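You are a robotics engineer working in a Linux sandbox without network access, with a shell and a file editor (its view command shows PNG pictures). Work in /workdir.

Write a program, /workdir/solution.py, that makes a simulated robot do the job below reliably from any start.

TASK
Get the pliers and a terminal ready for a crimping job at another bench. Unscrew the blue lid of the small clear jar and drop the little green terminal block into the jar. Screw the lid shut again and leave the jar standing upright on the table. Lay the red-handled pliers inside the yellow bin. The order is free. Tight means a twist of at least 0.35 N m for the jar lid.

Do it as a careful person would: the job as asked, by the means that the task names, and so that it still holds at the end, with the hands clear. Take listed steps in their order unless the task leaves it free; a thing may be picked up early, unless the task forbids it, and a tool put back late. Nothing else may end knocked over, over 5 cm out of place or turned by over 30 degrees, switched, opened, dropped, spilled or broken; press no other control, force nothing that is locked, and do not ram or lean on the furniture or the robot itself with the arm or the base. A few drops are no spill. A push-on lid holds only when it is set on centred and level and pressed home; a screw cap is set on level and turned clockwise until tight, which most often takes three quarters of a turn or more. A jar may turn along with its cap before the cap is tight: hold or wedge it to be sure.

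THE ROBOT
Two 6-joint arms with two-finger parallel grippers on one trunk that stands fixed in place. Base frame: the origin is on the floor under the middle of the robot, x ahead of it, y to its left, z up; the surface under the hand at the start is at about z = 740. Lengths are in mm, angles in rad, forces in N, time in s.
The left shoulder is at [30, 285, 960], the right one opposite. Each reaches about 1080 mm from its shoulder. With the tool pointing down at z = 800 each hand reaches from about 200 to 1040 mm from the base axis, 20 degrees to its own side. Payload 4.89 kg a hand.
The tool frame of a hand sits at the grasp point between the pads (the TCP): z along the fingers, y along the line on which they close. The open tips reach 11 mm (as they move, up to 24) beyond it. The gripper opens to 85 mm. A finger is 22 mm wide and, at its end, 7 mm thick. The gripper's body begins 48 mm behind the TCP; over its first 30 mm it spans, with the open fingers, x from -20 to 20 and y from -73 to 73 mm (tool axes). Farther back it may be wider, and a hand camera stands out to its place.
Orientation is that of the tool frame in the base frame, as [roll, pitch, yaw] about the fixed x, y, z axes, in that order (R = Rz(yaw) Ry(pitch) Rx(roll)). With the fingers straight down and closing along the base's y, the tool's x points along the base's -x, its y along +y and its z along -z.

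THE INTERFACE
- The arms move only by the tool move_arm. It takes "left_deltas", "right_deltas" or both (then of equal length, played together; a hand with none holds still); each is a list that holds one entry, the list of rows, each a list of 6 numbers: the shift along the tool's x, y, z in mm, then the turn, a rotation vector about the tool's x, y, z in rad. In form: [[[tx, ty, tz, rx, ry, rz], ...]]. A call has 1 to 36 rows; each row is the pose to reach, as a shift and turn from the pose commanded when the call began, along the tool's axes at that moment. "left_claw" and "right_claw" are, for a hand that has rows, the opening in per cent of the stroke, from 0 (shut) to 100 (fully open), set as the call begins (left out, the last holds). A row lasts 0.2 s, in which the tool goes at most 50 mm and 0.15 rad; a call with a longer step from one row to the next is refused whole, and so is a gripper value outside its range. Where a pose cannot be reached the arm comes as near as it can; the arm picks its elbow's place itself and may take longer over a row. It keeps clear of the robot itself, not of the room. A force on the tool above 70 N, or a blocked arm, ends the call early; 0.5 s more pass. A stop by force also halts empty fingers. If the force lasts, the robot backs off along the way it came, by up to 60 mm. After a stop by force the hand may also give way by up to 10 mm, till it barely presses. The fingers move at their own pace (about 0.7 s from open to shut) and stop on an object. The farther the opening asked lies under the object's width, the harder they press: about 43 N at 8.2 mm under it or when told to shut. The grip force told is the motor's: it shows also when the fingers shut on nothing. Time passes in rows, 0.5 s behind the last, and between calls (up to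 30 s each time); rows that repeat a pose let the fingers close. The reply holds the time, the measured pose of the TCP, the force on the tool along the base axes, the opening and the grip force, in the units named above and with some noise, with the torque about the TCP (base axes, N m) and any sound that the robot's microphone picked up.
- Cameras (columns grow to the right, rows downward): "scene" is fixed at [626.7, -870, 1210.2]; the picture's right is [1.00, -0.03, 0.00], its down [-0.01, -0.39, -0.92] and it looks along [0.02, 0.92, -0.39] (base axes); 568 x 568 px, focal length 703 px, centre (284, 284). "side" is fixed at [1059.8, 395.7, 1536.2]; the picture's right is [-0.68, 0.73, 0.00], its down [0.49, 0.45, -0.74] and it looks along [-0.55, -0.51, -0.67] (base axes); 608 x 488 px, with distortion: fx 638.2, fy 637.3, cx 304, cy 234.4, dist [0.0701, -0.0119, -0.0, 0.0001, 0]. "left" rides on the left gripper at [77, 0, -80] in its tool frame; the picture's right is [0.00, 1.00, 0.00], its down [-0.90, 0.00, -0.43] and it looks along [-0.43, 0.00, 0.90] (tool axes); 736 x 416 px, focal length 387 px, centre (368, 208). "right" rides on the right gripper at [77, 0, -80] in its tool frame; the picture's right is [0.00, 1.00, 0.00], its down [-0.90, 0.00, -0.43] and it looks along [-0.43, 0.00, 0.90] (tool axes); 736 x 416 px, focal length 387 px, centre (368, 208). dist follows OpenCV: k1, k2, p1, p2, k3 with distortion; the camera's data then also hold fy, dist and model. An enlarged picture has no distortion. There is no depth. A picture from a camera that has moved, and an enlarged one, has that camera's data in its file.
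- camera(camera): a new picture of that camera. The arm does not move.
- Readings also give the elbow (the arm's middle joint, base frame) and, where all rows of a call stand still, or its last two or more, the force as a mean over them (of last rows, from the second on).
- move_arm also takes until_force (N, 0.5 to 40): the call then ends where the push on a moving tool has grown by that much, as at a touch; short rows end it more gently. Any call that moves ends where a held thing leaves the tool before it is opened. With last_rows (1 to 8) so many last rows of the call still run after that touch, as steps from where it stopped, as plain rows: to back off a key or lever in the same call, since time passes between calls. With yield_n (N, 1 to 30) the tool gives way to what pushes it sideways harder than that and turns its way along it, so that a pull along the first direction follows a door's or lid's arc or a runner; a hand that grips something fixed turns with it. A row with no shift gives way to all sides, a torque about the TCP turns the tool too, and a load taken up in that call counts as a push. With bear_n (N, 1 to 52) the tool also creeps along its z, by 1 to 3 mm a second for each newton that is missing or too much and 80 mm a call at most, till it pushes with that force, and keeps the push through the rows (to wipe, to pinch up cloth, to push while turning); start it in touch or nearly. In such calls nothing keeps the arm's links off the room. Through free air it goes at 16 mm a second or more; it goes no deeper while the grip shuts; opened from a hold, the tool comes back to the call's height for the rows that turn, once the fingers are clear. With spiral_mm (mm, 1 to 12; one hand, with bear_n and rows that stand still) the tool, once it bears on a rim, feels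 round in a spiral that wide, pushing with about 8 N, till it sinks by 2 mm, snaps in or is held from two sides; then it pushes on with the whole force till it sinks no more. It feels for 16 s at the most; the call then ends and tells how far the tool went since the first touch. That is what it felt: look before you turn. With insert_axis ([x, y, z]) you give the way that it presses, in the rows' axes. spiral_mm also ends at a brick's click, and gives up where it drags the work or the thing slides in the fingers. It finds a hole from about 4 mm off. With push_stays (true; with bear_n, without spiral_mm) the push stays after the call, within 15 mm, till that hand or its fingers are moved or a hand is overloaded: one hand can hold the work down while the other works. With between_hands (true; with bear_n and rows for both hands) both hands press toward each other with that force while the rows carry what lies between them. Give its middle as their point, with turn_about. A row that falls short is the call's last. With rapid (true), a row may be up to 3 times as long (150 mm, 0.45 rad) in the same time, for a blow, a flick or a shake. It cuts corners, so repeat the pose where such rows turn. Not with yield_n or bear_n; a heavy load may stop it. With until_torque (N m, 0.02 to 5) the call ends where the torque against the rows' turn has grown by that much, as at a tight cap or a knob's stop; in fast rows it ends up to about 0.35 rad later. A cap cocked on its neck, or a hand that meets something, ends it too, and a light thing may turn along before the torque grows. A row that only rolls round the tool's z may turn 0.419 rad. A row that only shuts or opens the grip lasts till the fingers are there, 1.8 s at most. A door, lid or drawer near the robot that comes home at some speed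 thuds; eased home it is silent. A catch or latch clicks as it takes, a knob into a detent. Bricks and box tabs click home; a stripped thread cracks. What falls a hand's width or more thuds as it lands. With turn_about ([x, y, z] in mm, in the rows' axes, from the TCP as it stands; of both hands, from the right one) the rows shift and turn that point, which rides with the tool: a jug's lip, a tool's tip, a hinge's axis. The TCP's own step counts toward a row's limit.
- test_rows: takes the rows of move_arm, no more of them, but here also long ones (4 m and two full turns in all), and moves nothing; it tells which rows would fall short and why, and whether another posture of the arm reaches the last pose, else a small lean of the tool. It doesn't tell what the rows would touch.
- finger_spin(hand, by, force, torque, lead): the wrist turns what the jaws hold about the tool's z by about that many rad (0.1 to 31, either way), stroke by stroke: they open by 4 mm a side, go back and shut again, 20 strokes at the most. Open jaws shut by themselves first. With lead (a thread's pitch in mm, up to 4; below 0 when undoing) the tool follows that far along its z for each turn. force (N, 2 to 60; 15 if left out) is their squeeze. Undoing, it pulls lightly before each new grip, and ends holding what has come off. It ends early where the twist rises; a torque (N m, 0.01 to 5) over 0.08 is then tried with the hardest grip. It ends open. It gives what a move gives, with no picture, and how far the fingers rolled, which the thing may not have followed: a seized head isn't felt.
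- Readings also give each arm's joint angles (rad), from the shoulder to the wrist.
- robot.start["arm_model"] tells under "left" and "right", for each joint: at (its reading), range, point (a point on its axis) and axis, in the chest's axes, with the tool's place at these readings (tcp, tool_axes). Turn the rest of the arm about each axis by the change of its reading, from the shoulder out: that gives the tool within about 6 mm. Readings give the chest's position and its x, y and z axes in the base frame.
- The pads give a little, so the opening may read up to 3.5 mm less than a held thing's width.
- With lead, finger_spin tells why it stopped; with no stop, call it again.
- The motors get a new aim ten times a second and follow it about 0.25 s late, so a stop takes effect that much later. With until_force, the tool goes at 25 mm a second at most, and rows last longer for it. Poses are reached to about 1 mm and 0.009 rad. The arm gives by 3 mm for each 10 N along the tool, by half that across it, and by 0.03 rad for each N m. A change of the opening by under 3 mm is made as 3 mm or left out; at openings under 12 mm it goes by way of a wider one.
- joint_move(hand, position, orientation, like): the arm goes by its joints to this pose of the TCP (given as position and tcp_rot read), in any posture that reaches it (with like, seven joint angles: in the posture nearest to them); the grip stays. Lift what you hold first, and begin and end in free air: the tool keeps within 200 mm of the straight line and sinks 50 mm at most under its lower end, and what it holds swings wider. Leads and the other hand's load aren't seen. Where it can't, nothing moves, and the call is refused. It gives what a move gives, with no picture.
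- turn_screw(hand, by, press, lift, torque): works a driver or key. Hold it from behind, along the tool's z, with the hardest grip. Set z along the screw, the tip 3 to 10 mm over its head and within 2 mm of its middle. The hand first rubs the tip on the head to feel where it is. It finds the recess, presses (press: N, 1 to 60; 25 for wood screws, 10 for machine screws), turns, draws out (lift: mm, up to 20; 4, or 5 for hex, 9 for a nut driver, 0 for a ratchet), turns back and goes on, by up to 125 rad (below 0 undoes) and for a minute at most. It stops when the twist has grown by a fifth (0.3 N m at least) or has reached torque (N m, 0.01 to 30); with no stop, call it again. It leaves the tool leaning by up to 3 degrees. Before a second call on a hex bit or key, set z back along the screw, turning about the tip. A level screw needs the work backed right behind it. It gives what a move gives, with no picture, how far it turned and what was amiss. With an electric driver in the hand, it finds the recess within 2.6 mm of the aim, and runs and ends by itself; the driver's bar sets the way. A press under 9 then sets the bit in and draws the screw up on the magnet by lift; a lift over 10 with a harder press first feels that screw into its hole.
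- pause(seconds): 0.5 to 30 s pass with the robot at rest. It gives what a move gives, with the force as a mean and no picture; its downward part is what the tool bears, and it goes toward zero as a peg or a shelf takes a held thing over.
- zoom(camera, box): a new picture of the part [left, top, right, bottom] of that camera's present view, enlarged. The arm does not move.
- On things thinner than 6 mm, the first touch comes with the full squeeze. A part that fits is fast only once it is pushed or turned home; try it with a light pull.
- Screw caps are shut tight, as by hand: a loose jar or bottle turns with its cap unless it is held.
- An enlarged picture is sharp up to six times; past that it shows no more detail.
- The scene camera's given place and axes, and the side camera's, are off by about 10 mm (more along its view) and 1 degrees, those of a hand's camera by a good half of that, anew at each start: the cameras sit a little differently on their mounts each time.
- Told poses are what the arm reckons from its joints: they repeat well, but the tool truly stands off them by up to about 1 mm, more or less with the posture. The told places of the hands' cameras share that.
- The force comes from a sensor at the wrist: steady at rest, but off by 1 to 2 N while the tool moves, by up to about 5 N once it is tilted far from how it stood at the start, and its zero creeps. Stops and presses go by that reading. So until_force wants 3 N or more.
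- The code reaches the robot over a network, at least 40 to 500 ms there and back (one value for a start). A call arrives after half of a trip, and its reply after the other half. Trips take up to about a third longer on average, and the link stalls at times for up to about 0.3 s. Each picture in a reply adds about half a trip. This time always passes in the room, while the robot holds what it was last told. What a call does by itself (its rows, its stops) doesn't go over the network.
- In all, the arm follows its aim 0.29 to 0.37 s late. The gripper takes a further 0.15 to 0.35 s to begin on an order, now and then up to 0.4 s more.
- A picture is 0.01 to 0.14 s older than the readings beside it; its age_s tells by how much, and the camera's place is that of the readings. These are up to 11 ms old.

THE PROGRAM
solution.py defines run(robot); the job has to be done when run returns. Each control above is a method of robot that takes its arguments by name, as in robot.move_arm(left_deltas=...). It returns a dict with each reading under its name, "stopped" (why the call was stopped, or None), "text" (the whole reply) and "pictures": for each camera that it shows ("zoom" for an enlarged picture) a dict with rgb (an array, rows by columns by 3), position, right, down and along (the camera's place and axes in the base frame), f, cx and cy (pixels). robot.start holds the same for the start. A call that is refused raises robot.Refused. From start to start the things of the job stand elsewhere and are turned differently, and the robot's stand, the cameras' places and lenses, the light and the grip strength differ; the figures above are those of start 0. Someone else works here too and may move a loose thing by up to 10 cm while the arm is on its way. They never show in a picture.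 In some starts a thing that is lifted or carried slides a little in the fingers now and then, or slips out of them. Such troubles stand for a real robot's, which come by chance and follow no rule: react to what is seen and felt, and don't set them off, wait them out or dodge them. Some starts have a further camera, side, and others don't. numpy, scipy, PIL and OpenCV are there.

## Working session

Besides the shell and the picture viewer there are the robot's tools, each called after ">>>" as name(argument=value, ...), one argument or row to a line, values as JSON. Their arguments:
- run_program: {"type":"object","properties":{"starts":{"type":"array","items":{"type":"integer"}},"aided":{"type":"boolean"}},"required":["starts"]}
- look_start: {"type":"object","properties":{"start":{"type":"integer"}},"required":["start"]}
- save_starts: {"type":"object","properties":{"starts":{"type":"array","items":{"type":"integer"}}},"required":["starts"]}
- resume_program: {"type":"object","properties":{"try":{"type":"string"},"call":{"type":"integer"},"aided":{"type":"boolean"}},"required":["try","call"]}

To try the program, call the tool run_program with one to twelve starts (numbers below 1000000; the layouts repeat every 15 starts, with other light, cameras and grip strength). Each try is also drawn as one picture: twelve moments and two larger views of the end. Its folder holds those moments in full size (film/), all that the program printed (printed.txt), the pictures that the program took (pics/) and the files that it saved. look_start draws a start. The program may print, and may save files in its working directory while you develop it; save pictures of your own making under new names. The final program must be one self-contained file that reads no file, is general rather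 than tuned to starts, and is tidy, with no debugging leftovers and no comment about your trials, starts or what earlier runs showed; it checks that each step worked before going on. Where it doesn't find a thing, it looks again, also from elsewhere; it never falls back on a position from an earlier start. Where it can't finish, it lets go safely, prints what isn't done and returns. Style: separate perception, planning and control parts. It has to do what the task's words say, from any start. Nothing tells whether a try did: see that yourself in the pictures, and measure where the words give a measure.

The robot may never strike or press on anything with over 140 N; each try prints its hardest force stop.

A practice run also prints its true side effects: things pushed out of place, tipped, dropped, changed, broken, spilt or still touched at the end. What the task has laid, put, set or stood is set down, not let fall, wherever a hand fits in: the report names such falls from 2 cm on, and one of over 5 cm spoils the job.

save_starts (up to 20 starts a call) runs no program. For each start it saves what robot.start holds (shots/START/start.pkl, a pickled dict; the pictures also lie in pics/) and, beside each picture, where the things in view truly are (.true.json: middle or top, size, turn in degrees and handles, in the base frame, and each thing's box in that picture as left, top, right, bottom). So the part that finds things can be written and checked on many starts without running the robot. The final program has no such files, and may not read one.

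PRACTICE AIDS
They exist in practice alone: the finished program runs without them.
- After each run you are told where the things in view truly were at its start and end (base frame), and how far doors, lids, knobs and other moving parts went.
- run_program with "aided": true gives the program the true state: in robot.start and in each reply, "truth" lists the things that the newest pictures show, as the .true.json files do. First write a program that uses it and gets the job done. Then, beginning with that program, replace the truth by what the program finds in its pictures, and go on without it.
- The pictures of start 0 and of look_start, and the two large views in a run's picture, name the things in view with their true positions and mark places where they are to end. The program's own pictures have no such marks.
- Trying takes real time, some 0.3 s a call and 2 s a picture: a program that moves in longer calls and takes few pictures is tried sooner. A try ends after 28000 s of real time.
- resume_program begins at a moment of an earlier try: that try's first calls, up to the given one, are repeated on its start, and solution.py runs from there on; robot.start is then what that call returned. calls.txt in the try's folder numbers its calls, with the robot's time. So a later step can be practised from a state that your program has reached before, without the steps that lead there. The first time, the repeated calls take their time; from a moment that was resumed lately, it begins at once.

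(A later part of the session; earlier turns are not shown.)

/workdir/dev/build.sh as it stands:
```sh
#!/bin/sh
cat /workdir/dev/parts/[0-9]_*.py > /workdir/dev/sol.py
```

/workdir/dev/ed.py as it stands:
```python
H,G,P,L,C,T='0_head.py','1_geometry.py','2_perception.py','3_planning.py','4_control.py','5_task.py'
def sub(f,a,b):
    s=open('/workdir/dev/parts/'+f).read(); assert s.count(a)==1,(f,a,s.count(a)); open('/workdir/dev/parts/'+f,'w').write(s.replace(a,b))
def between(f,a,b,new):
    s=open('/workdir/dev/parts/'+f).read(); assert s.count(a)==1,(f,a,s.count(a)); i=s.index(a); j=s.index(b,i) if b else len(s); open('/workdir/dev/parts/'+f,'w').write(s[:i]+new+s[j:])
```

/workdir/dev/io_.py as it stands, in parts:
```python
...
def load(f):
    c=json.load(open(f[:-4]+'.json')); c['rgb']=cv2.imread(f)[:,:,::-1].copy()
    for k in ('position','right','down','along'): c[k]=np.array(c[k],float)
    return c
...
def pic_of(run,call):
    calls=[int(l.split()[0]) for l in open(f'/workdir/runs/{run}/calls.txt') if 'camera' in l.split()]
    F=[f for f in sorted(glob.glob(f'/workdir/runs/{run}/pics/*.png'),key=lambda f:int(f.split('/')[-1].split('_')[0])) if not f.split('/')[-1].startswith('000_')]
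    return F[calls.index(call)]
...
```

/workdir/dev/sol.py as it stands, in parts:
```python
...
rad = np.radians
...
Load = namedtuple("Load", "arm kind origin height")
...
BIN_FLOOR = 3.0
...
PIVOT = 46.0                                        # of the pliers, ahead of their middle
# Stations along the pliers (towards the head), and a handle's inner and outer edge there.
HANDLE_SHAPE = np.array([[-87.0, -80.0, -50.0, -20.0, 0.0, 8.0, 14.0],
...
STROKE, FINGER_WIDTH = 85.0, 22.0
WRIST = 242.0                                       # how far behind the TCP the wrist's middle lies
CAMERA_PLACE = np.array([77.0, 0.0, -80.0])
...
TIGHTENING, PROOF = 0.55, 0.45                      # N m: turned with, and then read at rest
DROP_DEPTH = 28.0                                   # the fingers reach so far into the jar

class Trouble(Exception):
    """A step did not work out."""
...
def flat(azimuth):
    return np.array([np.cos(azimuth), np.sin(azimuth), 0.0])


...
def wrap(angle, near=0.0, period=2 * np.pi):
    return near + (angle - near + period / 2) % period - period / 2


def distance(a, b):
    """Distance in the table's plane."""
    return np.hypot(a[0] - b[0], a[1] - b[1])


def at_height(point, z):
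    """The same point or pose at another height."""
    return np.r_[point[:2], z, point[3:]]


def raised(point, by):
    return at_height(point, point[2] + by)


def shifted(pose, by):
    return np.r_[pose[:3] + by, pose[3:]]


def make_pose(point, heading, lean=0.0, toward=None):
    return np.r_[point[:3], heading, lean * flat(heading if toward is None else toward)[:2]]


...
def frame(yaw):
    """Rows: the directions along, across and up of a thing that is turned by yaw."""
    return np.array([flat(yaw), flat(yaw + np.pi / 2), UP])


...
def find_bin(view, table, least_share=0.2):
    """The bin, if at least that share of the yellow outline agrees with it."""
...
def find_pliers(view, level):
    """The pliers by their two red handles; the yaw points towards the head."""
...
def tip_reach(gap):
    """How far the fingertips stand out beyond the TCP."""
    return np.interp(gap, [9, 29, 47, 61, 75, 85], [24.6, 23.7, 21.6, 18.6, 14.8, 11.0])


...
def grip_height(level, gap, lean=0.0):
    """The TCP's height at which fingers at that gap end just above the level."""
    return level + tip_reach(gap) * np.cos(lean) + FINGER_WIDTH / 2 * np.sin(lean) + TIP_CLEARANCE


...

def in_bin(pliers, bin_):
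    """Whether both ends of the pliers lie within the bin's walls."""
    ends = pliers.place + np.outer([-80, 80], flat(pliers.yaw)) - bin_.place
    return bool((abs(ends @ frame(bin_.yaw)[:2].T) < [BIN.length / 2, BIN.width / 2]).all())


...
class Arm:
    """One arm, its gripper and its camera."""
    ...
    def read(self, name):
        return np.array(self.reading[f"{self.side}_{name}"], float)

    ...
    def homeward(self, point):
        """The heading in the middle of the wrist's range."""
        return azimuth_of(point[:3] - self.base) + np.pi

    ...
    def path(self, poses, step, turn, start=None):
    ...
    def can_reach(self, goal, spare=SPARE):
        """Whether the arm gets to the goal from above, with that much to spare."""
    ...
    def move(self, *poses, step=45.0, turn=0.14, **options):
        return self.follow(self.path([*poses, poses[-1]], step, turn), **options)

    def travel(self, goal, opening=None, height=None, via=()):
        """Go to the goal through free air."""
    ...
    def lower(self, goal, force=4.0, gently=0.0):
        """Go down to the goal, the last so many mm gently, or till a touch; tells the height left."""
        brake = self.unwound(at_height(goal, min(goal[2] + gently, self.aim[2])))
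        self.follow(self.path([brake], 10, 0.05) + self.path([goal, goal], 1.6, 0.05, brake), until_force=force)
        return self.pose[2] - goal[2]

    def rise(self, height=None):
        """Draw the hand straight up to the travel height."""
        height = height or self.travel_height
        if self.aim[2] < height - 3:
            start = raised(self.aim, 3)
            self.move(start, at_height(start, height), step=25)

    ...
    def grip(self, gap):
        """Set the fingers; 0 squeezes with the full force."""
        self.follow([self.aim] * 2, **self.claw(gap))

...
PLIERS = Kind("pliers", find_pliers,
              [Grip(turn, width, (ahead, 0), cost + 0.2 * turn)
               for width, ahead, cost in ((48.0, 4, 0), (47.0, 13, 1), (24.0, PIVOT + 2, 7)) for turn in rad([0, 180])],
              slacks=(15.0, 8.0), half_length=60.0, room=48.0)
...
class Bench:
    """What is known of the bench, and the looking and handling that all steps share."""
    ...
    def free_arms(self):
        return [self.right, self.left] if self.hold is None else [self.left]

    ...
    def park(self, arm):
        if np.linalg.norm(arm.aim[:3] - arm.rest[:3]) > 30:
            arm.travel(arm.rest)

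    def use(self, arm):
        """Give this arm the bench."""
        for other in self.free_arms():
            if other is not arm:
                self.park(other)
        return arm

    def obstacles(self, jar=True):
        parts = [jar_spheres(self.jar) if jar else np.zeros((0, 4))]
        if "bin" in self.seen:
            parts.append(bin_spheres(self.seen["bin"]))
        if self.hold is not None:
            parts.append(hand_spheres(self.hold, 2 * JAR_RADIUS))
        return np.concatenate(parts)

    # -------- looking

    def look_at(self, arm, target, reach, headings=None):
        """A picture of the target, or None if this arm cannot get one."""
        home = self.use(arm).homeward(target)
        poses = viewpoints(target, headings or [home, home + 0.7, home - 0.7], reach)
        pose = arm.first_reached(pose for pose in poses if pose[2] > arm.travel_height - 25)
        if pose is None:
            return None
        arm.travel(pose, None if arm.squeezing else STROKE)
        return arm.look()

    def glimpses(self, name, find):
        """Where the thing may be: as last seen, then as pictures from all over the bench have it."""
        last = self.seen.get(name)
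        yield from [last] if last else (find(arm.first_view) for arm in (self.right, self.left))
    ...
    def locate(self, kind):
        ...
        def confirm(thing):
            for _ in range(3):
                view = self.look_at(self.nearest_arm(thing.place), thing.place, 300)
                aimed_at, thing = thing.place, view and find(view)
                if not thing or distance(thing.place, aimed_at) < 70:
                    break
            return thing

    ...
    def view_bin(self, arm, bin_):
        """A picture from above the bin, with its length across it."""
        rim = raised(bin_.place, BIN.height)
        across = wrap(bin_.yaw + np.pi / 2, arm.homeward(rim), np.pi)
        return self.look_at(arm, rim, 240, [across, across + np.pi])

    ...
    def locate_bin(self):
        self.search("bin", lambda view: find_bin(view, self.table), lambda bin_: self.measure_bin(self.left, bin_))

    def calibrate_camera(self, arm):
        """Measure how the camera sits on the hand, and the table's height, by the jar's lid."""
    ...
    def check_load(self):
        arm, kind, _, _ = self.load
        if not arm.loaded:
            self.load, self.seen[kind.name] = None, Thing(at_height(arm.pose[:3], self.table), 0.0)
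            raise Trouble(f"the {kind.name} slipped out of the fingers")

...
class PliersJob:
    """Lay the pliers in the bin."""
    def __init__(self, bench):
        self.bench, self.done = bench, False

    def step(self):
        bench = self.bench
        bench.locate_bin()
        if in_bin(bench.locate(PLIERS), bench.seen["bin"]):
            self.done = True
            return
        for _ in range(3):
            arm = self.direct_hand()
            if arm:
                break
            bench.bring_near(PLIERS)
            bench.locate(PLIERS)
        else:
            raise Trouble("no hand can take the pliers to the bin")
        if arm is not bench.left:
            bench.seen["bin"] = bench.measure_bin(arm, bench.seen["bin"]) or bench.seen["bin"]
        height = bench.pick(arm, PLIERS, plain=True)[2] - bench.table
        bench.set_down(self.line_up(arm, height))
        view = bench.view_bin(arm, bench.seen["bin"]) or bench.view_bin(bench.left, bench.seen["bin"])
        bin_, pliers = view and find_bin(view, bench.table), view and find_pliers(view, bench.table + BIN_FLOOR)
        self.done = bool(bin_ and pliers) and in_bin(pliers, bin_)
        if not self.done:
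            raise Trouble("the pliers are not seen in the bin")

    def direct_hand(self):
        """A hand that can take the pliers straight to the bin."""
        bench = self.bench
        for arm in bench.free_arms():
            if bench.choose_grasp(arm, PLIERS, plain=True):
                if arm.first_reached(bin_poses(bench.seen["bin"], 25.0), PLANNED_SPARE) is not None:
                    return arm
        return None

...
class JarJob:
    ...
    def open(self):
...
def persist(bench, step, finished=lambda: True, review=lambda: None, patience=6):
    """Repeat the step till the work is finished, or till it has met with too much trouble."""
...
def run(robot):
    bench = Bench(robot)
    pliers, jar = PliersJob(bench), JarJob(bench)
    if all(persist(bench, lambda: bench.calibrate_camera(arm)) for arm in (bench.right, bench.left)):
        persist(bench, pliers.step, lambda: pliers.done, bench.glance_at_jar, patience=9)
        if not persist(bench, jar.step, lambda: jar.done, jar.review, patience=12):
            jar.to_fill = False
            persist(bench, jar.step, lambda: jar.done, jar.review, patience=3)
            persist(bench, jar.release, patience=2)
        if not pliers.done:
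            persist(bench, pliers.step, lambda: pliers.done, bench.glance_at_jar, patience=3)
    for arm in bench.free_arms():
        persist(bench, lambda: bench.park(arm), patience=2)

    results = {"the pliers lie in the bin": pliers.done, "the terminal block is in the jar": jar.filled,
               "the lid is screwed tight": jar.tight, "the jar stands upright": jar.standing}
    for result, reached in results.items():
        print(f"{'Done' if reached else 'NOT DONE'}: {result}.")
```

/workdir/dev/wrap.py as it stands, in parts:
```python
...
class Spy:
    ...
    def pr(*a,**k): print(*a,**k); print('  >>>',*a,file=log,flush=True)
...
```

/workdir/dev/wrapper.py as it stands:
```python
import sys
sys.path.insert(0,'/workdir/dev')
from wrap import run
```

View /workdir/dev/a.png

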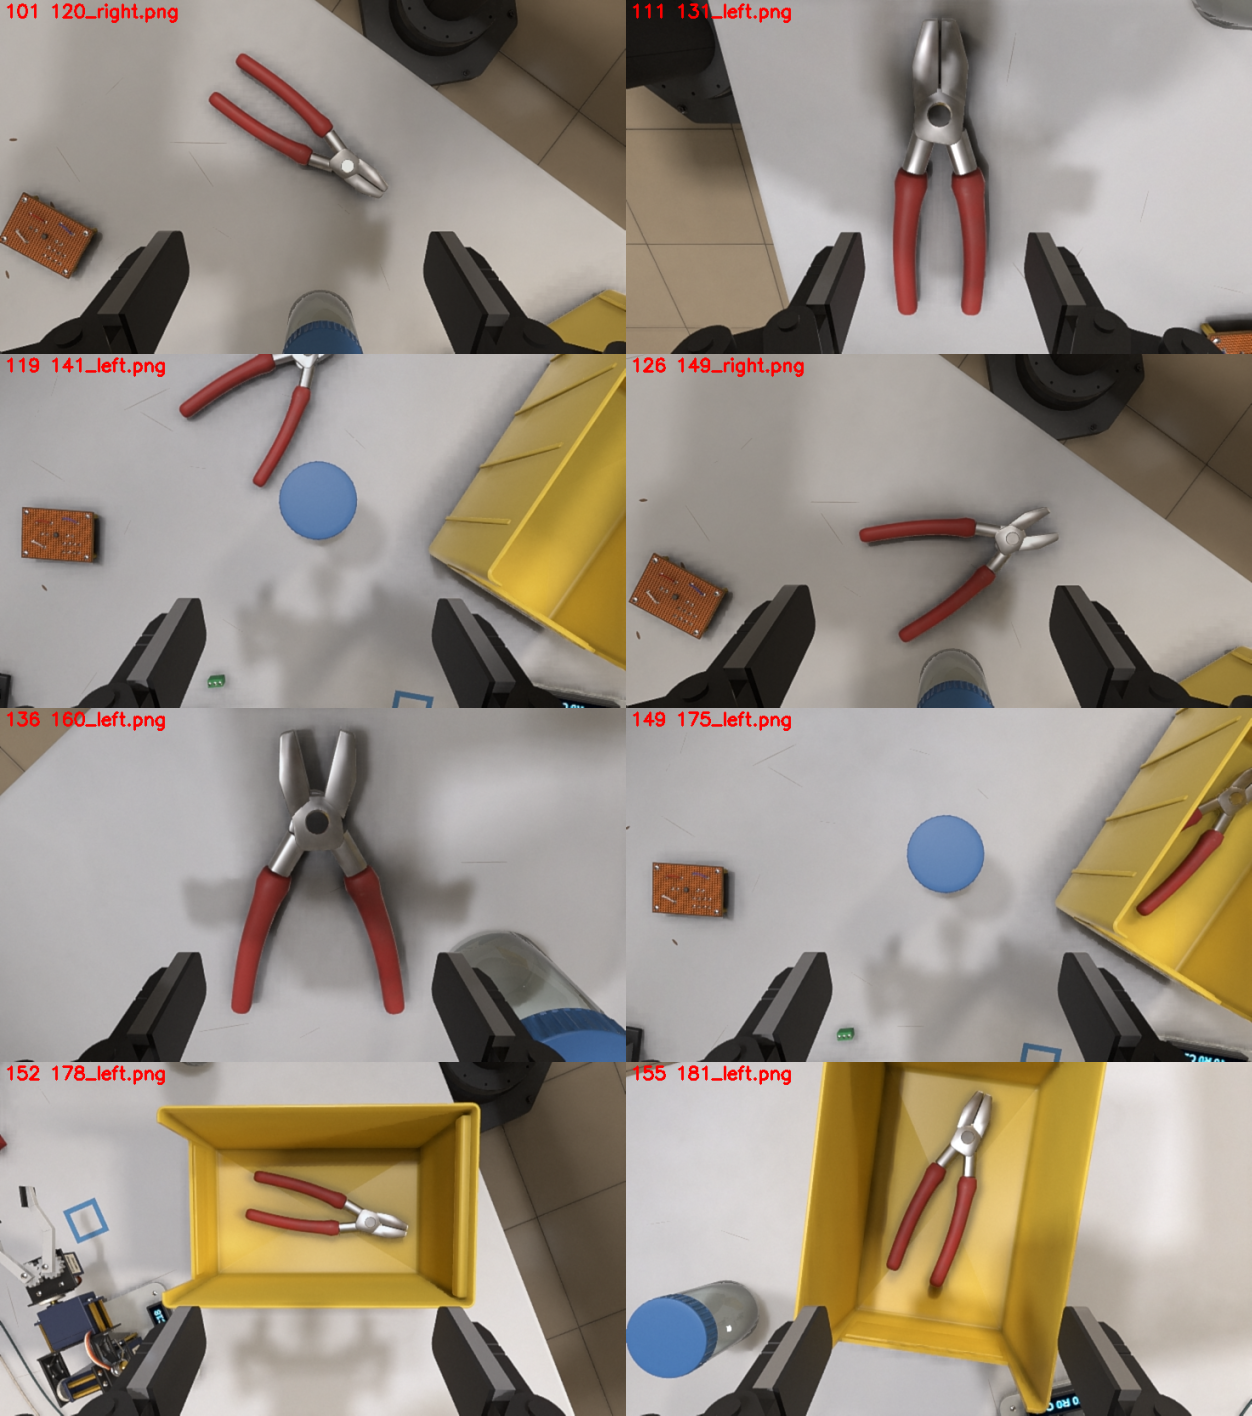

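```bash
cd /workdir; echo runs: $(ls -d runs/*start* | wc -l); grep -l "pliers slipped" runs/*/printed.txt | wc -l; for f in $(grep -l "pliers slipped" runs/*/log.txt); do echo "== $f"; grep -B6 "pliers slipped" $f | grep "left the tool" | cut -c1-150; done; cat dev/wrap.py
```

```text
runs: 197
37
== runs/011_start9/log.txt
87 bring_near>pick>rise  right  t=140.1 [900.5, -105.6, 866.4] h=-2.7 l=0.2 F=[0.3, 0.3, -0.1] T=[-0.06, 0.03, 0.0] gap=0.0 stopped in row 6 (right ha
== runs/012_start20/log.txt
95 carry>travel>command  right  t=143.4 [733.2, -70.2, 930.7] h=-73.7 l=0.1 F=[0.0, 0.5, 0.3] T=[-0.06, 0.01, -0.02] gap=0.0 heard: thud stopped in ro
== runs/012_start34/log.txt
80 pick>rise>command  right  t=118.8 [696.9, -303.1, 895.6] h=169.1 l=0.2 F=[0.2, -0.3, -0.2] T=[0.05, 0.03, -0.02] gap=19.9 stopped in row 7 (right h
== runs/012_start9/log.txt
91 set_down>lower>command  right {'until_force': 4.0} t=151.3 [570.4, -64.6, 884.1] h=-90.1 l=0.2 F=[-0.1, -0.2, 0.8] T=[0.03, -0.03, 0.02] gap=0.4 he
== runs/016_start37/log.txt
86 line_up>carry>travel  right  t=130.8 [482.1, -161.5, 931.5] h=149.9 l=0.2 F=[-0.4, 0.1, -0.6] T=[0.02, -0.04, 0.01] gap=0.0 heard: thud stopped in 
114 step>pick>rise  right  t=185.7 [488.8, -303.9, 926.4] h=133.0 l=0.1 F=[-0.3, -0.1, -0.6] T=[0.02, -0.03, -0.01] gap=0.0 stopped in row 8 (right ha
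== runs/020_start1000/log.txt
== runs/020_start1001/log.txt
== runs/020_start1002/log.txt
== runs/020_start1003/log.txt
== runs/020_start1004/log.txt
== runs/020_start1005/log.txt
== runs/020_start1006/log.txt
91 step>pick>rise  right  t=130.3 [857.3, -223.4, 929.5] h=-56.7 l=0.4 F=[0.4, -0.3, -0.1] T=[0.02, 0.05, -0.02] gap=22.0 stopped in row 9 (right hand
== runs/020_start1007/log.txt
== runs/020_start1008/log.txt
== runs/020_start1009/log.txt
79 step>pick>rise  right  t=113.8 [696.2, -303.1, 878.3] h=169.3 l=0.1 F=[-0.2, 0.0, -0.6] T=[0.03, -0.03, -0.03] gap=0.0 stopped in row 6 (right hand
== runs/020_start1010/log.txt
== runs/020_start1011/log.txt
== runs/021_start1005/log.txt
== runs/021_start1007/log.txt
== runs/021_start1012/log.txt
== runs/021_start1013/log.txt
160 step>pick>rise  right  t=296.6 [681.5, 122.4, 860.2] h=-131.4 l=0.1 F=[-0.6, 0.7, -1.3] T=[-0.11, -0.11, 0.01] gap=18.3 stopped in row 6 (right ha
== runs/021_start1014/log.txt
== runs/021_start1015/log.txt
== runs/022_start201/log.txt
81 step>pick>rise  right  t=136.0 [862.6, -176.4, 895.7] h=-175.5 l=0.3 F=[-0.5, 0.2, -0.6] T=[-0.03, -0.04, -0.03] gap=22.1 stopped in row 7 (right h
== runs/026_start215/log.txt
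83 step>pick>rise  right  t=113.3 [812.6, -224.8, 860.7] h=85.8 l=0.2 F=[-0.2, -0.2, -0.4] T=[0.03, -0.02, -0.01] gap=4.3 stopped in row 6 (right hand
116 step>pick>rise  right  t=166.9 [811.0, -231.4, 866.2] h=87.9 l=0.4 F=[-0.7, 0.0, -0.3] T=[0.02, -0.08, -0.02] gap=0.0 stopped in row 6 (right hand
== runs/027_start221/log.txt
81 step>pick>rise  right  t=115.4 [812.9, -320.5, 930.8] h=-94.2 l=0.2 F=[-0.2, -0.1, -0.5] T=[0.03, -0.04, -0.02] gap=38.1 stopped in row 9 (right ha
== runs/031_start302/log.txt
81 step>pick>rise  right  t=133.6 [758.3, -340.0, 878.5] h=172.0 l=0.3 F=[-0.7, -0.3, 0.0] T=[0.05, -0.08, -0.01] gap=1.9 stopped in row 6 (right hand
110 step>pick>rise  right  t=195.0 [753.5, -338.4, 889.8] h=166.3 l=0.6 F=[0.0, 0.0, -0.6] T=[0.01, 0.01, 0.01] gap=23.3 stopped in row 7 (right hand)
== runs/031_start304/log.txt
79 step>pick>rise  right  t=111.4 [696.7, -303.0, 884.3] h=169.4 l=0.2 F=[0.4, 0.4, -0.2] T=[-0.06, 0.05, -0.02] gap=3.3 stopped in row 7 (right hand)
== runs/032_start317/log.txt
77 step>pick>rise  right  t=122.9 [756.8, -340.3, 878.1] h=172.1 l=0.1 F=[0.7, 0.2, -1.0] T=[-0.04, 0.09, 0.0] gap=24.4 stopped in row 6 (right hand):
106 step>pick>rise  right  t=182.7 [749.1, -330.7, 866.8] h=166.1 l=0.6 F=[0.5, 0.1, -0.4] T=[0.0, 0.07, 0.0] gap=0.0 stopped in row 6 (right hand): t
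== runs/032_start321/log.txt
81 step>pick>rise  right  t=121.1 [863.4, -174.5, 872.5] h=-175.1 l=0.4 F=[0.4, -0.5, -0.6] T=[0.08, 0.07, -0.01] gap=0.0 stopped in row 6 (right hand
== runs/032_start324/log.txt
93 bring_near>set_down>lower  right {'until_force': 4.0} t=146.7 [569.6, -59.6, 815.1] h=89.9 l=11.8 F=[1.2, 0.0, 0.2] T=[0.0, 0.19, 0.03] gap=27.2 st
123 step>pick>rise  left  t=204.3 [578.0, -58.9, 858.9] h=88.0 l=0.2 F=[0.4, -0.1, -0.8] T=[0.02, 0.07, -0.02] gap=2.8 stopped in row 6 (left hand): t
152 step>pick>rise  left  t=258.7 [575.9, -54.4, 882.9] h=86.1 l=0.5 F=[0.1, 0.0, -0.5] T=[0.01, 0.01, -0.04] gap=26.8 stopped in row 7 (left hand): t
== runs/032_start327/log.txt
79 step>pick>rise  left  t=114.0 [633.8, -218.6, 888.8] h=90.9 l=0.1 F=[0.0, -0.1, 0.1] T=[0.01, -0.02, -0.02] gap=9.6 stopped in row 7 (left hand): t
== runs/035_start414/log.txt
90 bring_near>pick>rise  right  t=135.3 [899.6, -103.6, 851.1] h=-2.8 l=0.3 F=[-0.7, 0.1, -0.5] T=[-0.01, -0.1, 0.02] gap=34.3 stopped in row 6 (right
161 step>pick>rise  left  t=264.0 [571.1, -58.5, 859.1] h=90.1 l=0.4 F=[0.1, -0.1, -0.3] T=[0.02, 0.02, 0.0] gap=12.9 stopped in row 6 (left hand): th
== runs/035_start418/log.txt
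77 step>pick>rise  left  t=122.3 [664.9, -208.9, 871.5] h=115.7 l=0.1 F=[-0.4, 0.3, 0.3] T=[-0.03, -0.06, -0.01] gap=35.1 stopped in row 6 (left hand)
import sys, json, time, traceback, numpy as np
import sol
class Spy:
    def __init__(s,robot,log):
        s._r=robot; s._log=log; s.start=robot.start; s.Refused=robot.Refused; s.n=0; s.last={}
    def __getattr__(s,name):
        f=getattr(s._r,name)
        def g(**kw):
            s.n+=1
            st=[fr.name for fr in traceback.extract_stack()[:-1] if fr.filename.endswith('sol.py') and fr.name not in ('run','persist','follow','move','command','<genexpr>','<lambda>')]
            r=f(**kw)
            h='left' if 'left_deltas' in kw or kw.get('camera')=='left' else 'right'
            opt={k:v for k,v in kw.items() if not k.endswith('deltas')}
            if name=='test_rows': msg=r['text'][:110]
            elif name=='camera': msg=''
            else:
                if name=='pause': h='left'
                a=lambda k:np.round(r[h+'_'+k],2).tolist()
                p=sol.pose_of(np.array(r[h+'_position']),sol.Rotation.from_euler('xyz',r[h+'_tcp_rot']).as_matrix())
                ex=[l for l in r['text'].split('\n') if not l.startswith(('time_s','left_','right_','chest','left joints','right joints'))]
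                msg=f"t={r['time_s']} {a('position')} h={np.degrees(p[3]):.1f} l={np.degrees(np.hypot(*p[4:])):.1f} F={a('contact_force')} T={a('wrist_torque')} gap={a('finger_gap')} {' '.join(ex)[:200]}"
            print(s.n,'>'.join(st[-3:]),name if name!='move_arm' else '',h,opt or '',msg,file=s._log,flush=True)
            for t in r.get('truth',[]) or []:
                if t['name'] in ('parts jar','jar lid','pliers','terminal block','parts bin'):
                    k=(t['centre'],t['yaw'],t['tilt'])
                    if s.last.get(t['name'])!=k: print('        *',t['name'],*k,file=s._log); s.last[t['name']]=k
            return r
        return g
def run(robot):
    log=open('log.txt','w')
    def pr(*a,**k): print(*a,**k); print('  >>>',*a,file=log,flush=True)
    sol.print=pr
    def spy(name):
        f=getattr(sol,name)
        def g(*a,**k):
            r=f(*a,**k); print('      =',name,str(r).replace('array','').replace('\n',' ')[:200],file=log,flush=True); return r
        setattr(sol,name,g); return g
    np.set_printoptions(precision=2,suppress=True,linewidth=200)
    for n in ('find_lid','find_bin','calibrate'): spy(n)
    fp=spy('find_pliers'); ft=spy('find_terminal')
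    sol.PLIERS=sol.PLIERS._replace(find=fp); sol.BLOCK=sol.BLOCK._replace(find=ft)
    import os
    if os.path.exists('/workdir/dev/fault.py'):
        import fault; fault.install(sol,robot,pr)
    try: sol.run(Spy(robot,log))
    except Exception: traceback.print_exc(file=log); log.flush(); raise
```

```bash
cd /workdir; cp -r dev/parts dev/parts_v6; cat > solution.py <<'E'
import sys
sys.path.insert(0,'/workdir/dev')
from sol import *
def run(robot):
    arm=Arm(robot,'left'); right=Arm(robot,'right'); right.travel(right.rest)
    def truth(r):
        for t in r.get('truth',[]):
            if t['name']=='parts bin': return t
    t=truth(robot.start); print(t)
    def where():
        t=truth(robot.camera(camera='left')); return np.array([*t['centre'][:2],740.]), rad(t['yaw'])
    c=np.array([*t['centre'][:2],740.]); yaw=rad(t['yaw'])+np.pi/2
    h=wrap(yaw,arm.homeward(c),np.pi)
    for gap in (30,50,65,78):
        pose=make_pose(raised(c-6*flat(h),3+tip_reach(gap)+3),h)
        arm.travel(at_height(pose,930),gap)
        print('gap',gap,'left',arm.lower(pose))
        for name,d,span in (('side',flat(h+np.pi/2),22),('other side',-flat(h+np.pi/2),22))+((('cam',flat(h),45),('back',-flat(h),85)) if gap==50 else ()):
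            c0,_=where(); p0=at_height(shifted(pose,c0-c),pose[2]); arm.move(p0)
            st=arm.move(shifted(p0,span*d),step=3,until_force=8); reached=(arm.pose[:3]-c0)@d
            c1,y1=where()
            print(name,'hand',round(reached,1),'bin moved',round((c1-c0)@d,1),'play',round(reached-(c1-c0)@d,1),'F',arm.read('contact_force'),st)
            arm.move(at_height(shifted(pose,c1-c),pose[2]),step=5)
        c=c1; h=wrap(y1+np.pi/2,h,np.pi); arm.rise()
E
```

```text
(no output)
```

>>> run_program(
  starts=[504],
  aided=true,
)

```text
start 504: the program ran to its end; ended at 131 s after 63 calls; force stops 0; side effects: none; picture: runs/038_start504/film.png
truly, at the start (base frame, mm): parts jar middle [700.0, 50.0, 775.0], turned -90.0 degrees; terminal block middle [896.0, -20.0, 745.0], turned 105.0 degrees; pliers middle [894.0, -113.0, 748.0], turned -3.0 degrees; parts bin middle [650.0, 274.0, 802.0], turned 68.0 degrees; stripboard middle [775.0, -195.0, 748.0], turned -84.0 degrees; jar lid middle [700.0, 50.0, 807.0], turned -90.0 degrees
truly, at the end (base frame, mm): parts jar middle [700.0, 50.0, 775.0], turned -90.0 degrees; terminal block middle [896.0, -20.0, 745.0], turned 105.0 degrees; pliers middle [894.0, -113.0, 748.0], turned -3.0 degrees; parts bin middle [639.0, 281.0, 802.0], turned 68.0 degrees; claw boom middle [886.0, 288.0, 826.0], turned to -0.0 degrees (shut -25.0, open 50.0); jar lid middle [700.0, 50.0, 807.0], turned -90.0 degrees; claw finger middle [875.0, 196.0, 828.0], turned to 17.5 degrees (shut 0.0, open 35.0); claw wrist middle [889.0, 235.0, 815.0], turned to 0.0 degrees (shut -75.0, open 75.0); claw thumb middle [915.0, 196.0, 828.0], turned to 17.5 degrees (shut 0.0, open 35.0); servo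 claw rig middle [895.0, 335.0, 765.0], turned -90.0 degrees; test cube middle [950.0, 65.0, 748.0], turned -78.0 degrees
truly, parts that move: claw boom turns from -25 (shut) to 50 (open) degrees: -0 at the start, -0 to -0 on the way, -0 at the end; claw finger turns from 0 (shut) to 35 (open) degrees: 17.5 at the start, 17.5 to 17.5 on the way, 17.5 at the end; claw wrist turns from -75 (shut) to 75 (open) degrees: 0 at the start, 0 to 0 on the way, 0 at the end; claw turntable turns from -75 (shut) to 75 (open) degrees: -0 at the start, -0 to -0 on the way, -0 at the end; claw thumb turns from 0 (shut) to 35 (open) degrees: 17.5 at the start, 17.5 to 17.5 on the way, 17.5 at the end; claw knob turns from -150 (shut) to 150 (open) degrees: 0 at the start, 0 to 0 on the way, 0 at the end
{'name': 'parts bin', 'centre': [650.0, 274.0, 802.0], 'size': [150.0, 235.0, 125.0], 'yaw': 68.0, 'tilt': 0, 'foot_top_z': [740.0, 865.0], 'handles': [[756.0, 230.0, 805.0]]}
gap 30 left 0.11666666666667425
side hand 21.4 bin moved 15.2 play 6.2 F [0.1 1.3 0.7] None
other side hand 22.1 bin moved 16.2 play 6.0 F [-0.1 -1.1  0.2] None
gap 50 left -0.15714285714295784
side hand 22.0 bin moved 18.0 play 4.0 F [0.5 0.5 0.2] None
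other side hand 22.1 bin moved 17.8 play 4.3 F [-0.5 -0.9  0.7] None
cam hand 39.2 bin moved 16.5 play 22.7 F [1.8 0.  0.8] None
back hand 91.3 bin moved 0.0 play 91.3 F [-0.3  0.4  0.2] None
gap 65 left -0.11428571428575651
side hand 21.5 bin moved 18.4 play 3.1 F [0.7 1.4 1. ] None
other side hand 22.5 bin moved 18.8 play 3.7 F [-0.3 -0.4  0.6] None
gap 78 left 4.639999999999986
side hand 21.1 bin moved 21.5 play -0.4 F [0.4 1.8 1.8] None
other side hand 22.1 bin moved 21.9 play 0.2 F [ 0.9 -1.5  1. ] None
```

```bash
cd /workdir/dev; cat > e.py <<'E'
from ed import *
sub(H,'''WRIST = 242.0 ''','''KNUCKLES = 80.0                                     # how far behind the TCP the hand is widest
WRIST = 242.0 ''')
sub(H,'''DROP_DEPTH = 28.0 ''','''BIN_OPENING = 68.0                                  # the widest with which the hand fits into the bin
BIN_PLAY = (-58.0, 18.0)                            # from its middle, towards the camera's side
DROP_DEPTH = 28.0 ''')
sub(L,'''def in_bin(pliers, bin_):''','''def bin_grasps(pliers, bin_):
    """Pairs of poses that take the pliers up from the bin's floor and lay them along its middle.

    The hand only just fits between the walls: it stays over the middle and leans its fingers aside.
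    """
    options = []
    for (ahead, width), heading in product(NECK_WIDTHS, (bin_.yaw, bin_.yaw + np.pi)):
        along, across, _ = frame(heading) @ (pliers.place + ahead * flat(pliers.yaw) - bin_.place)
        skew = pliers.yaw - heading
        needed = (width + pliers.spread * (ahead < PIVOT) + FINGER_WIDTH * abs(np.sin(skew))) / abs(np.cos(skew))
        spare = (BIN_OPENING - needed) / 2 - 4
        lean = (across - np.clip(across, -spare, spare)) / (KNUCKLES + tip_reach(BIN_OPENING))
        if spare > 0 and abs(lean) < rad(16) and BIN_PLAY[0] < along < BIN_PLAY[1]:
            height = grip_height(BIN_FLOOR, width)
            take = make_pose(bin_.place + [along, KNUCKLES * lean, height] @ frame(heading), heading,
                             lean, heading + np.pi / 2)
            along = np.clip(ahead * np.sign(np.cos(skew)), *BIN_PLAY)
            options.append((abs(lean), take, make_pose(bin_.place + [along, 0, height] @ frame(heading), heading)))
    return [poses for _, *poses in sorted(options, key=lambda option: option[0])]


def in_bin(pliers, bin_):''')
sub(H,'''# Stations along the pliers''','''NECK_WIDTHS = ((13.0, 47.0), (PIVOT, 25.0), (34.0, 30.0))   # so far ahead, the shut pliers are so wide
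# Stations along the pliers''')
between(T,'''        self.bench, self.done = bench, False
''','''        for _ in range(3):
            arm = self.direct_hand()''','''        self.bench = bench
        self.laid = self.done = False
        self.retakes = 0

    def step(self):
        bench = self.bench
        bench.locate_bin()
        inside = in_bin(bench.locate(PLIERS), bench.seen["bin"])
        if not (inside and self.laid):
            self.laid = False
            arm = self.lay_again() if inside else self.lay()
            self.laid = True
            self.see_in_bin(arm)
        self.done = True

    def see_in_bin(self, arm):
        """The pliers and the bin, from one picture that has to show the one in the other."""
        bench = self.bench
        view = bench.view_bin(arm, bench.seen["bin"]) or bench.view_bin(bench.left, bench.seen["bin"])
        bin_, pliers = view and find_bin(view, bench.table), view and find_pliers(view, bench.table + BIN_FLOOR)
        if not (bin_ and pliers and in_bin(pliers, bin_)):
            raise Trouble("the pliers are not seen in the bin")
        return pliers, bin_

    def lay(self):
        """Take the pliers from the table to the bin; gives the hand that did it."""
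        bench = self.bench
''')
between(T,'''        view = bench.view_bin(arm, bench.seen["bin"]) or bench.view_bin(bench.left, bench.seen["bin"])
        bin_, pliers = view and find_bin(view, bench.table), view and find_pliers(view, bench.table + BIN_FLOOR)
        self.done =''','''    def direct_hand''','''        return arm

    def lay_again(self):
        """Take up pliers that have fallen into the bin, and lay them down properly."""
        bench, arm = self.bench, self.bench.left
        options = [poses for poses in bin_grasps(*self.see_in_bin(arm)) if arm.can_reach(poses[0])]
        if not options:
            raise Trouble("the hand cannot get at the pliers that have fallen into the bin")
        take, lay = options[self.retakes % len(options)]
        self.retakes += 1
        arm.travel(at_height(take, arm.travel_height), BIN_OPENING)
        arm.lower(raised(take, -15), gently=30)
        touch = take[2] - 7 + BIN_OPENING / 2 * np.hypot(*take[4:])
        if arm.pose[2] > touch + 6:
            raise Trouble("the fingers met something on their way down into the bin")
        arm.move(at_height(arm.aim, max(take[2], arm.aim[2])))
        arm.grip(0)
        if not arm.loaded:
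            raise Trouble("the grip missed the pliers in the bin")
        bench.load = Load(arm, PLIERS, lay, lay[2] + 25)
        arm.move(raised(arm.aim, 12), raised(lay, 25), step=6, turn=0.05)
        bench.set_down(lay)
        return arm

''')
sub(T,'"the pliers lie in the bin": pliers.done','"the pliers are laid in the bin": pliers.done')
E
python3 e.py && ./build.sh && python3 -c "import sol" && awk 'length>120' sol.py; cat > fault.py <<'E'
import numpy as np
def install(sol,robot,pr):
    rng=np.random.default_rng(int(abs(robot.start['left_position'][0])*10))
    def run(rb):
        bench=sol.Bench(rb); job=sol.PliersJob(bench)
        assert all(sol.persist(bench, lambda: bench.calibrate_camera(arm)) for arm in (bench.right, bench.left))
        orig=bench.set_down; state={'drop':True}
        def set_down(pose):
            arm=bench.load.arm; b=bench.seen['bin']
            if state['drop'] and sol.distance(pose,b.place)<70:
                state['drop']=False
                arm.rise()
                p=sol.at_height(pose,arm.travel_height); d=[rng.uniform(-15,15),rng.uniform(-35,35),0]@sol.frame(b.yaw)
                p=sol.shifted(p,d); p[3]+=sol.rad(rng.uniform(-25,25))
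                arm.move(p); arm.grip(85); arm.grip(85); pr('DROPPED'); arm.grip(0); bench.check_load()
            orig(pose)
        bench.set_down=set_down
        for i in range(4):
            state['drop']=True; job.done=job.laid=False; job.retakes=0
            ok=sol.persist(bench, job.step, lambda: job.done, lambda:None, patience=5)
            pr('round',i,ok)
            if not ok: break
        for arm in bench.free_arms(): bench.park(arm)
    sol.run=run
E
cp wrapper.py ../solution.py
```

```text
(no output)
```

>>> run_program(
  starts=[504,507],
  aided=true,
)

```text
start 504: the program ran to its end; ended at 410 s after 203 calls; force stops 0; side effects: pliers was dropped, not set down; pliers was let fall 16 cm into its place; picture: runs/039_start504/film.png
truly, at the start (base frame, mm): parts jar middle [700.0, 50.0, 775.0], turned -90.0 degrees; terminal block middle [896.0, -20.0, 745.0], turned 105.0 degrees; pliers middle [894.0, -113.0, 748.0], turned -3.0 degrees; parts bin middle [650.0, 274.0, 802.0], turned 68.0 degrees; stripboard middle [775.0, -195.0, 748.0], turned -84.0 degrees; jar lid middle [700.0, 50.0, 807.0], turned -90.0 degrees
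truly, at the end (base frame, mm): parts jar middle [700.0, 50.0, 775.0], turned -90.0 degrees; terminal block middle [896.0, -20.0, 745.0], turned 105.0 degrees; pliers middle [647.0, 315.0, 752.0], turned 162.0 degrees; parts bin middle [653.0, 277.0, 802.0], turned 68.0 degrees
truly, parts that move: claw finger turns from 0 (shut) to 35 (open) degrees: 17.5 at the start, 17.5 to 17.5 on the way, 17.5 at the end; claw thumb turns from 0 (shut) to 35 (open) degrees: 17.5 at the start, 17.5 to 17.5 on the way, 17.5 at the end; claw wrist turns from -75 (shut) to 75 (open) degrees: 0 at the start, 0 to 0 on the way, 0 at the end; claw boom turns from -25 (shut) to 50 (open) degrees: -0 at the start, -0 to -0 on the way, -0 at the end; claw turntable turns from -75 (shut) to 75 (open) degrees: -0 at the start, -0 to -0 on the way, -0 at the end
DROPPED
Trouble: the pliers slipped out of the fingers.
round 0 True
DROPPED
Trouble: the pliers slipped out of the fingers.
Trouble: the hand cannot get at the pliers that have fallen into the bin.
Trouble: the hand cannot get at the pliers that have fallen into the bin.
Trouble: the hand cannot get at the pliers that have fallen into the bin.
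Trouble: the hand cannot get at the pliers that have fallen into the bin.
round 1 False

start 507: the program ran to its end; ended at 555 s after 320 calls; force stops 0; side effects: pliers was dropped, not set down; pliers was let fall 15 cm into its place; picture: runs/039_start507/film.png
truly, at the start (base frame, mm): parts jar middle [650.0, -50.0, 775.0], turned -90.0 degrees; terminal block middle [828.0, -172.0, 745.0], turned 123.0 degrees; pliers middle [642.0, -222.0, 748.0], turned 91.0 degrees; parts bin middle [572.0, 322.0, 802.0], turned 55.0 degrees; jar lid middle [650.0, -50.0, 807.0], turned -90.0 degrees; claw boom middle [836.0, 188.0, 826.0], turned to -0.0 degrees (shut -25.0, open 50.0)
truly, at the end (base frame, mm): parts jar middle [650.0, -50.0, 775.0], turned -90.0 degrees; terminal block middle [828.0, -172.0, 745.0], turned 123.0 degrees; pliers middle [554.0, 267.0, 760.0], turned -35.0 degrees; parts bin middle [574.0, 321.0, 802.0], turned 55.0 degrees
truly, parts that move: claw boom turns from -25 (shut) to 50 (open) degrees: -0 at the start, -0 to -0 on the way, -0 at the end; claw finger turns from 0 (shut) to 35 (open) degrees: 17.5 at the start, 17.5 to 17.5 on the way, 17.5 at the end; claw thumb turns from 0 (shut) to 35 (open) degrees: 17.5 at the start, 17.5 to 17.5 on the way, 17.5 at the end; claw wrist turns from -75 (shut) to 75 (open) degrees: 0 at the start, 0 to 0 on the way, 0 at the end; claw turntable turns from -75 (shut) to 75 (open) degrees: -0 at the start, -0 to -0 on the way, -0 at the end; claw knob turns from -150 (shut) to 150 (open) degrees: 0 at the start, 0 to 0 on the way, 0 at the end; tilt knob turns from -150 (shut) to 150 (open) degrees: -50 at the start, -50 to -50 on the way, -50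 at the end; roll knob turns from -150 (shut) to 150 (open) degrees: -0 at the start, -0 to -0 on the way, -0 at the end
DROPPED
Trouble: the pliers slipped out of the fingers.
round 0 True
DROPPED
Trouble: the pliers slipped out of the fingers.
Trouble: no picture shows the pliers.
Trouble: no picture shows the pliers.
round 1 False
```

```bash
cd /workdir; for r in 039_start504 039_start507; do echo == $r; grep -v test_rows runs/$r/log.txt | awk '/DROPPED/{c++} c>=1' | grep -E "lay_again|set_down|\* pliers|\* parts bin|>>>|find_pliers" | cut -c1-175 | head -36; done; python3 - <<'E'
import glob,cv2,numpy as np,sys,re
sys.path.insert(0,'dev'); import io_
tiles=[]
for r in ('039_start504','039_start507'):
    L=open(f'runs/{r}/log.txt').read().split('DROPPED')
    for part in L[1:]:
        cs=[int(l.split()[0]) for l in part.split('\n') if ' camera ' in l]
        for c in cs[:1]:
            im=cv2.imread(io_.pic_of(r,c)); cv2.putText(im,f'{r} {c}',(5,20),0,0.7,(0,0,255),2); tiles.append(cv2.resize(im,None,fx=0.75,fy=0.75,interpolation=cv2.INTER_AREA))
cv2.imwrite('dev/a.png',np.vstack([np.hstack(tiles[i:i+2]) for i in range(0,len(tiles),2)]))
E
```

```text
== 039_start504
  >>> DROPPED
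  >>> Trouble: the pliers slipped out of the fingers.
      = find_pliers Thing(place=([655.14, 263.58, 738.89]), yaw=np.float64(2.662960625411361), spread=np.float64(1.032506465633432))
      = find_pliers Thing(place=([656.52, 262.8 , 741.89]), yaw=np.float64(2.6655319432356253), spread=np.float64(0.7427371354800728))
135 step>lay_again>travel  left {'left_claw': 80.0} t=245.0 [646.5, 273.0, 929.2] h=157.8 l=0.6 F=[0.1, 0.7, 0.1] T=[-0.11, 0.03, 0.0] gap=68.0 
136 step>lay_again>lower  left {'until_force': 4.0} t=254.9 [646.7, 274.0, 760.8] h=157.8 l=0.5 F=[0.3, 0.1, 0.9] T=[-0.02, 0.01, -0.01] gap=68.0 stopped in row 30 (left hand)
137 step>lay_again  left  t=256.3 [646.8, 274.0, 764.6] h=157.8 l=0.6 F=[-0.2, 0.6, 0.0] T=[-0.11, -0.02, -0.01] gap=68.0 
138 step>lay_again>grip  left {'left_claw': 0.0} t=258.7 [646.7, 273.8, 765.6] h=157.9 l=0.5 F=[-0.5, 0.8, 4.3] T=[-0.1, 0.07, -0.01] gap=48.3 
        * pliers [664.0, 274.0, 752.0] 152.0 1
        * parts bin [652.0, 276.0, 802.0] 68.0 0
139 step>lay_again  left  t=261.1 [637.0, 278.7, 789.6] h=157.9 l=0.1 F=[0.8, 0.3, -1.9] T=[-0.04, 0.15, -0.01] gap=48.3 
        * pliers [655.0, 279.0, 776.0] 152.0 1
140 lay_again>set_down>lower  left {'until_force': 4.0} t=264.4 [637.2, 278.6, 765.7] h=157.9 l=0.1 F=[0.4, 0.4, -1.7] T=[-0.06, 0.09, 0.03] gap=48.3 stopped in row 12 (left h
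        * pliers [655.0, 279.0, 752.0] 152.0 1
141 lay_again>set_down>grip  left {'left_claw': 69.76470588235294} t=266.2 [637.3, 278.5, 765.9] h=157.9 l=0.1 F=[0.4, 0.4, 0.5] T=[-0.08, 0.05, 0.02] gap=59.1 
142 lay_again>set_down>rise  left  t=268.9 [637.2, 278.4, 929.1] h=157.9 l=0.1 F=[0.1, -0.1, -0.3] T=[-0.02, 0.01, 0.0] gap=59.1 
      = find_pliers Thing(place=([649.24, 271.73, 741.89]), yaw=np.float64(2.649501789422981), spread=np.float64(0.05981851716555445))
  >>> round 0 True
      = find_pliers Thing(place=([648.47, 271.75, 738.89]), yaw=np.float64(2.648989084180556), spread=np.float64(0.3559496705339656))
      = find_pliers Thing(place=([649.3 , 271.56, 741.89]), yaw=np.float64(2.649621872697706), spread=np.float64(0.10477107317336896))
156 step>lay_again>travel  left {'left_claw': 80.0} t=300.3 [638.1, 279.3, 928.7] h=157.8 l=0.3 F=[-0.1, 0.3, -0.2] T=[-0.05, -0.04, 0.02] gap=68.3 
157 step>lay_again>lower  left {'until_force': 4.0} t=310.1 [638.3, 280.2, 760.5] h=157.8 l=0.3 F=[0.0, 0.3, 1.4] T=[-0.08, -0.06, 0.01] gap=68.3 stopped in row 30 (left hand)
158 step>lay_again  left  t=311.5 [638.5, 280.3, 765.0] h=157.8 l=0.3 F=[-0.1, 0.1, 0.3] T=[-0.03, -0.02, 0.01] gap=68.3 
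159 step>lay_again>grip  left {'left_claw': 0.0} t=314.1 [638.4, 280.3, 765.4] h=157.8 l=0.3 F=[-0.8, 0.0, 3.4] T=[-0.03, -0.07, 0.01] gap=48.3 
        * pliers [656.0, 281.0, 752.0] 151.0 1
        * parts bin [652.0, 277.0, 802.0] 68.0 0
160 step>lay_again  left  t=316.5 [638.6, 280.7, 789.4] h=157.8 l=0.4 F=[0.4, 0.1, -2.7] T=[-0.02, 0.11, -0.01] gap=48.3 
        * pliers [656.0, 281.0, 776.0] 151.0 1
161 step>lay_again>rise  left  t=319.2 [638.6, 280.5, 929.0] h=157.8 l=0.4 F=[0.6, 0.5, -2.0] T=[-0.06, 0.13, 0.01] gap=48.3 
        * pliers [656.0, 281.0, 915.0] 151.0 1
162 step>lay_again  left  t=320.8 [636.8, 307.9, 928.5] h=169.1 l=0.3 F=[0.4, 0.0, -2.1] T=[-0.02, 0.09, 0.01] gap=48.3 
        * pliers [654.0, 312.0, 915.0] 163.0 1
163 step>lay_again>grip  left {'left_claw': 100.0} t=322.7 [636.8, 307.8, 929.1] h=169.1 l=0.2 F=[0.2, 0.4, 0.5] T=[-0.07, 0.01, 0.0] gap=85.3 
        * pliers [647.0, 315.0, 752.0] 162.0 1
        * parts bin [653.0, 277.0, 802.0] 68.0 0
164 step>lay_again>grip  left {'left_claw': 100.0} t=324.1 [636.8, 307.8, 929.1] h=169.1 l=0.2 F=[0.3, 0.4, 0.3] T=[-0.07, 0.03, 0.0] gap=85.3 
== 039_start507
  >>> DROPPED
  >>> Trouble: the pliers slipped out of the fingers.
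      = find_pliers Thing(place=([557.59, 329.77, 739.02]), yaw=np.float64(-0.41541428580666384), spread=np.float64(0.4006211701567783))
      = find_pliers Thing(place=([557.61, 329.12, 742.02]), yaw=np.float64(-0.41527465479569514), spread=np.float64(0.08890696539814935))
101 step>lay_again>travel  left {'left_claw': 80.0} t=148.1 [568.5, 322.7, 929.1] h=-35.7 l=0.3 F=[1.1, 0.1, 0.2] T=[0.01, 0.17, -0.01] gap=68.0 
102 step>lay_again>lower  left {'until_force': 4.0} t=157.7 [569.6, 322.4, 760.7] h=-35.7 l=0.1 F=[0.2, -1.0, 1.1] T=[0.16, 0.04, 0.01] gap=68.0 stopped in row 30 (left hand):
103 step>lay_again  left  t=158.8 [569.6, 322.5, 764.7] h=-35.8 l=0.3 F=[0.5, -0.6, 0.0] T=[0.08, 0.07, 0.0] gap=68.0 
104 step>lay_again>grip  left {'left_claw': 0.0} t=161.3 [569.4, 322.2, 765.3] h=-35.8 l=0.2 F=[2.1, 1.4, 2.4] T=[0.04, 0.09, -0.04] gap=49.3 
        * pliers [554.0, 324.0, 752.0] -23.0 1
        * parts bin [571.0, 322.0, 802.0] 55.0 0
105 step>lay_again  left  t=163.6 [581.1, 313.5, 790.1] h=-35.8 l=0.3 F=[1.0, -0.1, -2.4] T=[-0.02, 0.09, -0.01] gap=49.3 
        * pliers [566.0, 315.0, 776.0] -23.0 1
106 lay_again>set_down>lower  left {'until_force': 4.0} t=166.7 [581.8, 313.7, 765.4] h=-35.8 l=0.3 F=[0.7, -0.4, -1.7] T=[0.02, 0.04, 0.01] gap=49.3 stopped in row 12 (left h
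        * pliers [566.0, 315.0, 752.0] -23.0 1
107 lay_again>set_down>grip  left {'left_claw': 70.94117647058823} t=168.3 [581.9, 313.7, 765.5] h=-35.8 l=0.3 F=[0.8, -0.5, 0.6] T=[0.06, 0.11, 0.01] gap=60.7 
108 lay_again>set_down>rise  left  t=170.8 [581.2, 313.8, 928.8] h=-35.8 l=0.3 F=[0.9, -0.1, -0.1] T=[0.02, 0.12, -0.01] gap=60.7 
      = find_pliers Thing(place=([570.23, 321.06, 742.02]), yaw=np.float64(-0.4079900844371309), spread=np.float64(0.11738795801537656))
  >>> round 0 True
      = find_pliers Thing(place=([569.9 , 322.02, 739.02]), yaw=np.float64(-0.40584970363087614), spread=np.float64(0.4263518695715011))
      = find_pliers Thing(place=([570.13, 320.89, 742.02]), yaw=np.float64(-0.4048265962162354), spread=np.float64(0.0775605389357494))
125 step>lay_again>travel  left {'left_claw': 80.0} t=197.5 [580.3, 314.2, 928.9] h=144.4 l=0.1 F=[0.5, 0.1, 0.1] T=[-0.01, 0.07, 0.0] gap=68.4 
126 step>lay_again>lower  left {'until_force': 4.0} t=207.0 [580.9, 313.9, 760.4] h=144.4 l=0.1 F=[0.8, -0.6, 0.6] T=[0.05, 0.1, 0.01] gap=68.4 stopped in row 29 (left hand): 
127 step>lay_again  left  t=208.1 [581.0, 314.0, 764.6] h=144.4 l=0.1 F=[0.2, -0.1, -0.4] T=[0.02, 0.02, 0.0] gap=68.4 
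128 step>lay_again>grip  left {'left_claw': 0.0} t=210.7 [581.0, 314.1, 765.1] h=144.4 l=0.0 F=[0.0, 0.2, -0.6] T=[-0.02, 0.0, -0.01] gap=49.3 
129 step>lay_again  left  t=212.8 [581.4, 313.2, 789.8] h=144.4 l=0.1 F=[0.4, -0.1, -2.3] T=[-0.01, 0.0, 0.0] gap=49.3 
        * pliers [566.0, 314.0, 776.0] -23.0 1
130 step>lay_again>rise  left  t=215.2 [581.8, 313.5, 928.8] h=144.4 l=0.1 F=[0.5, 0.3, -2.4] T=[-0.06, 0.02, -0.01] gap=49.3 
        * pliers [567.0, 314.0, 915.0] -23.0 1
131 step>lay_again  left  t=216.3 [573.3, 294.0, 929.0] h=151.1 l=0.2 F=[0.5, -0.1, -1.9] T=[0.0, 0.02, -0.01] gap=49.3 
        * pliers [558.0, 293.0, 915.0] -17.0 1
132 step>lay_again>grip  left {'left_claw': 100.0} t=217.9 [573.3, 294.1, 929.0] h=151.1 l=0.2 F=[0.6, 0.0, 0.0] T=[0.0, 0.08, 0.0] gap=85.1 
        * pliers [554.0, 267.0, 760.0] -35.0 104
        * parts bin [574.0, 321.0, 802.0] 55.0 0
133 step>lay_again>grip  left {'left_claw': 100.0} t=219.0 [573.3, 294.1, 929.0] h=151.1 l=0.2 F=[0.6, 0.3, 0.0] T=[-0.04, 0.08, 0.0] gap=85.1 
  >>> DROPPED
134 step>lay_again>grip  left {'left_claw': 0.0} t=221.1 [573.3, 294.1, 929.0] h=151.1 l=0.2 F=[0.5, 0.1, -0.1] T=[-0.02, 0.07, -0.01] gap=0.0 
```

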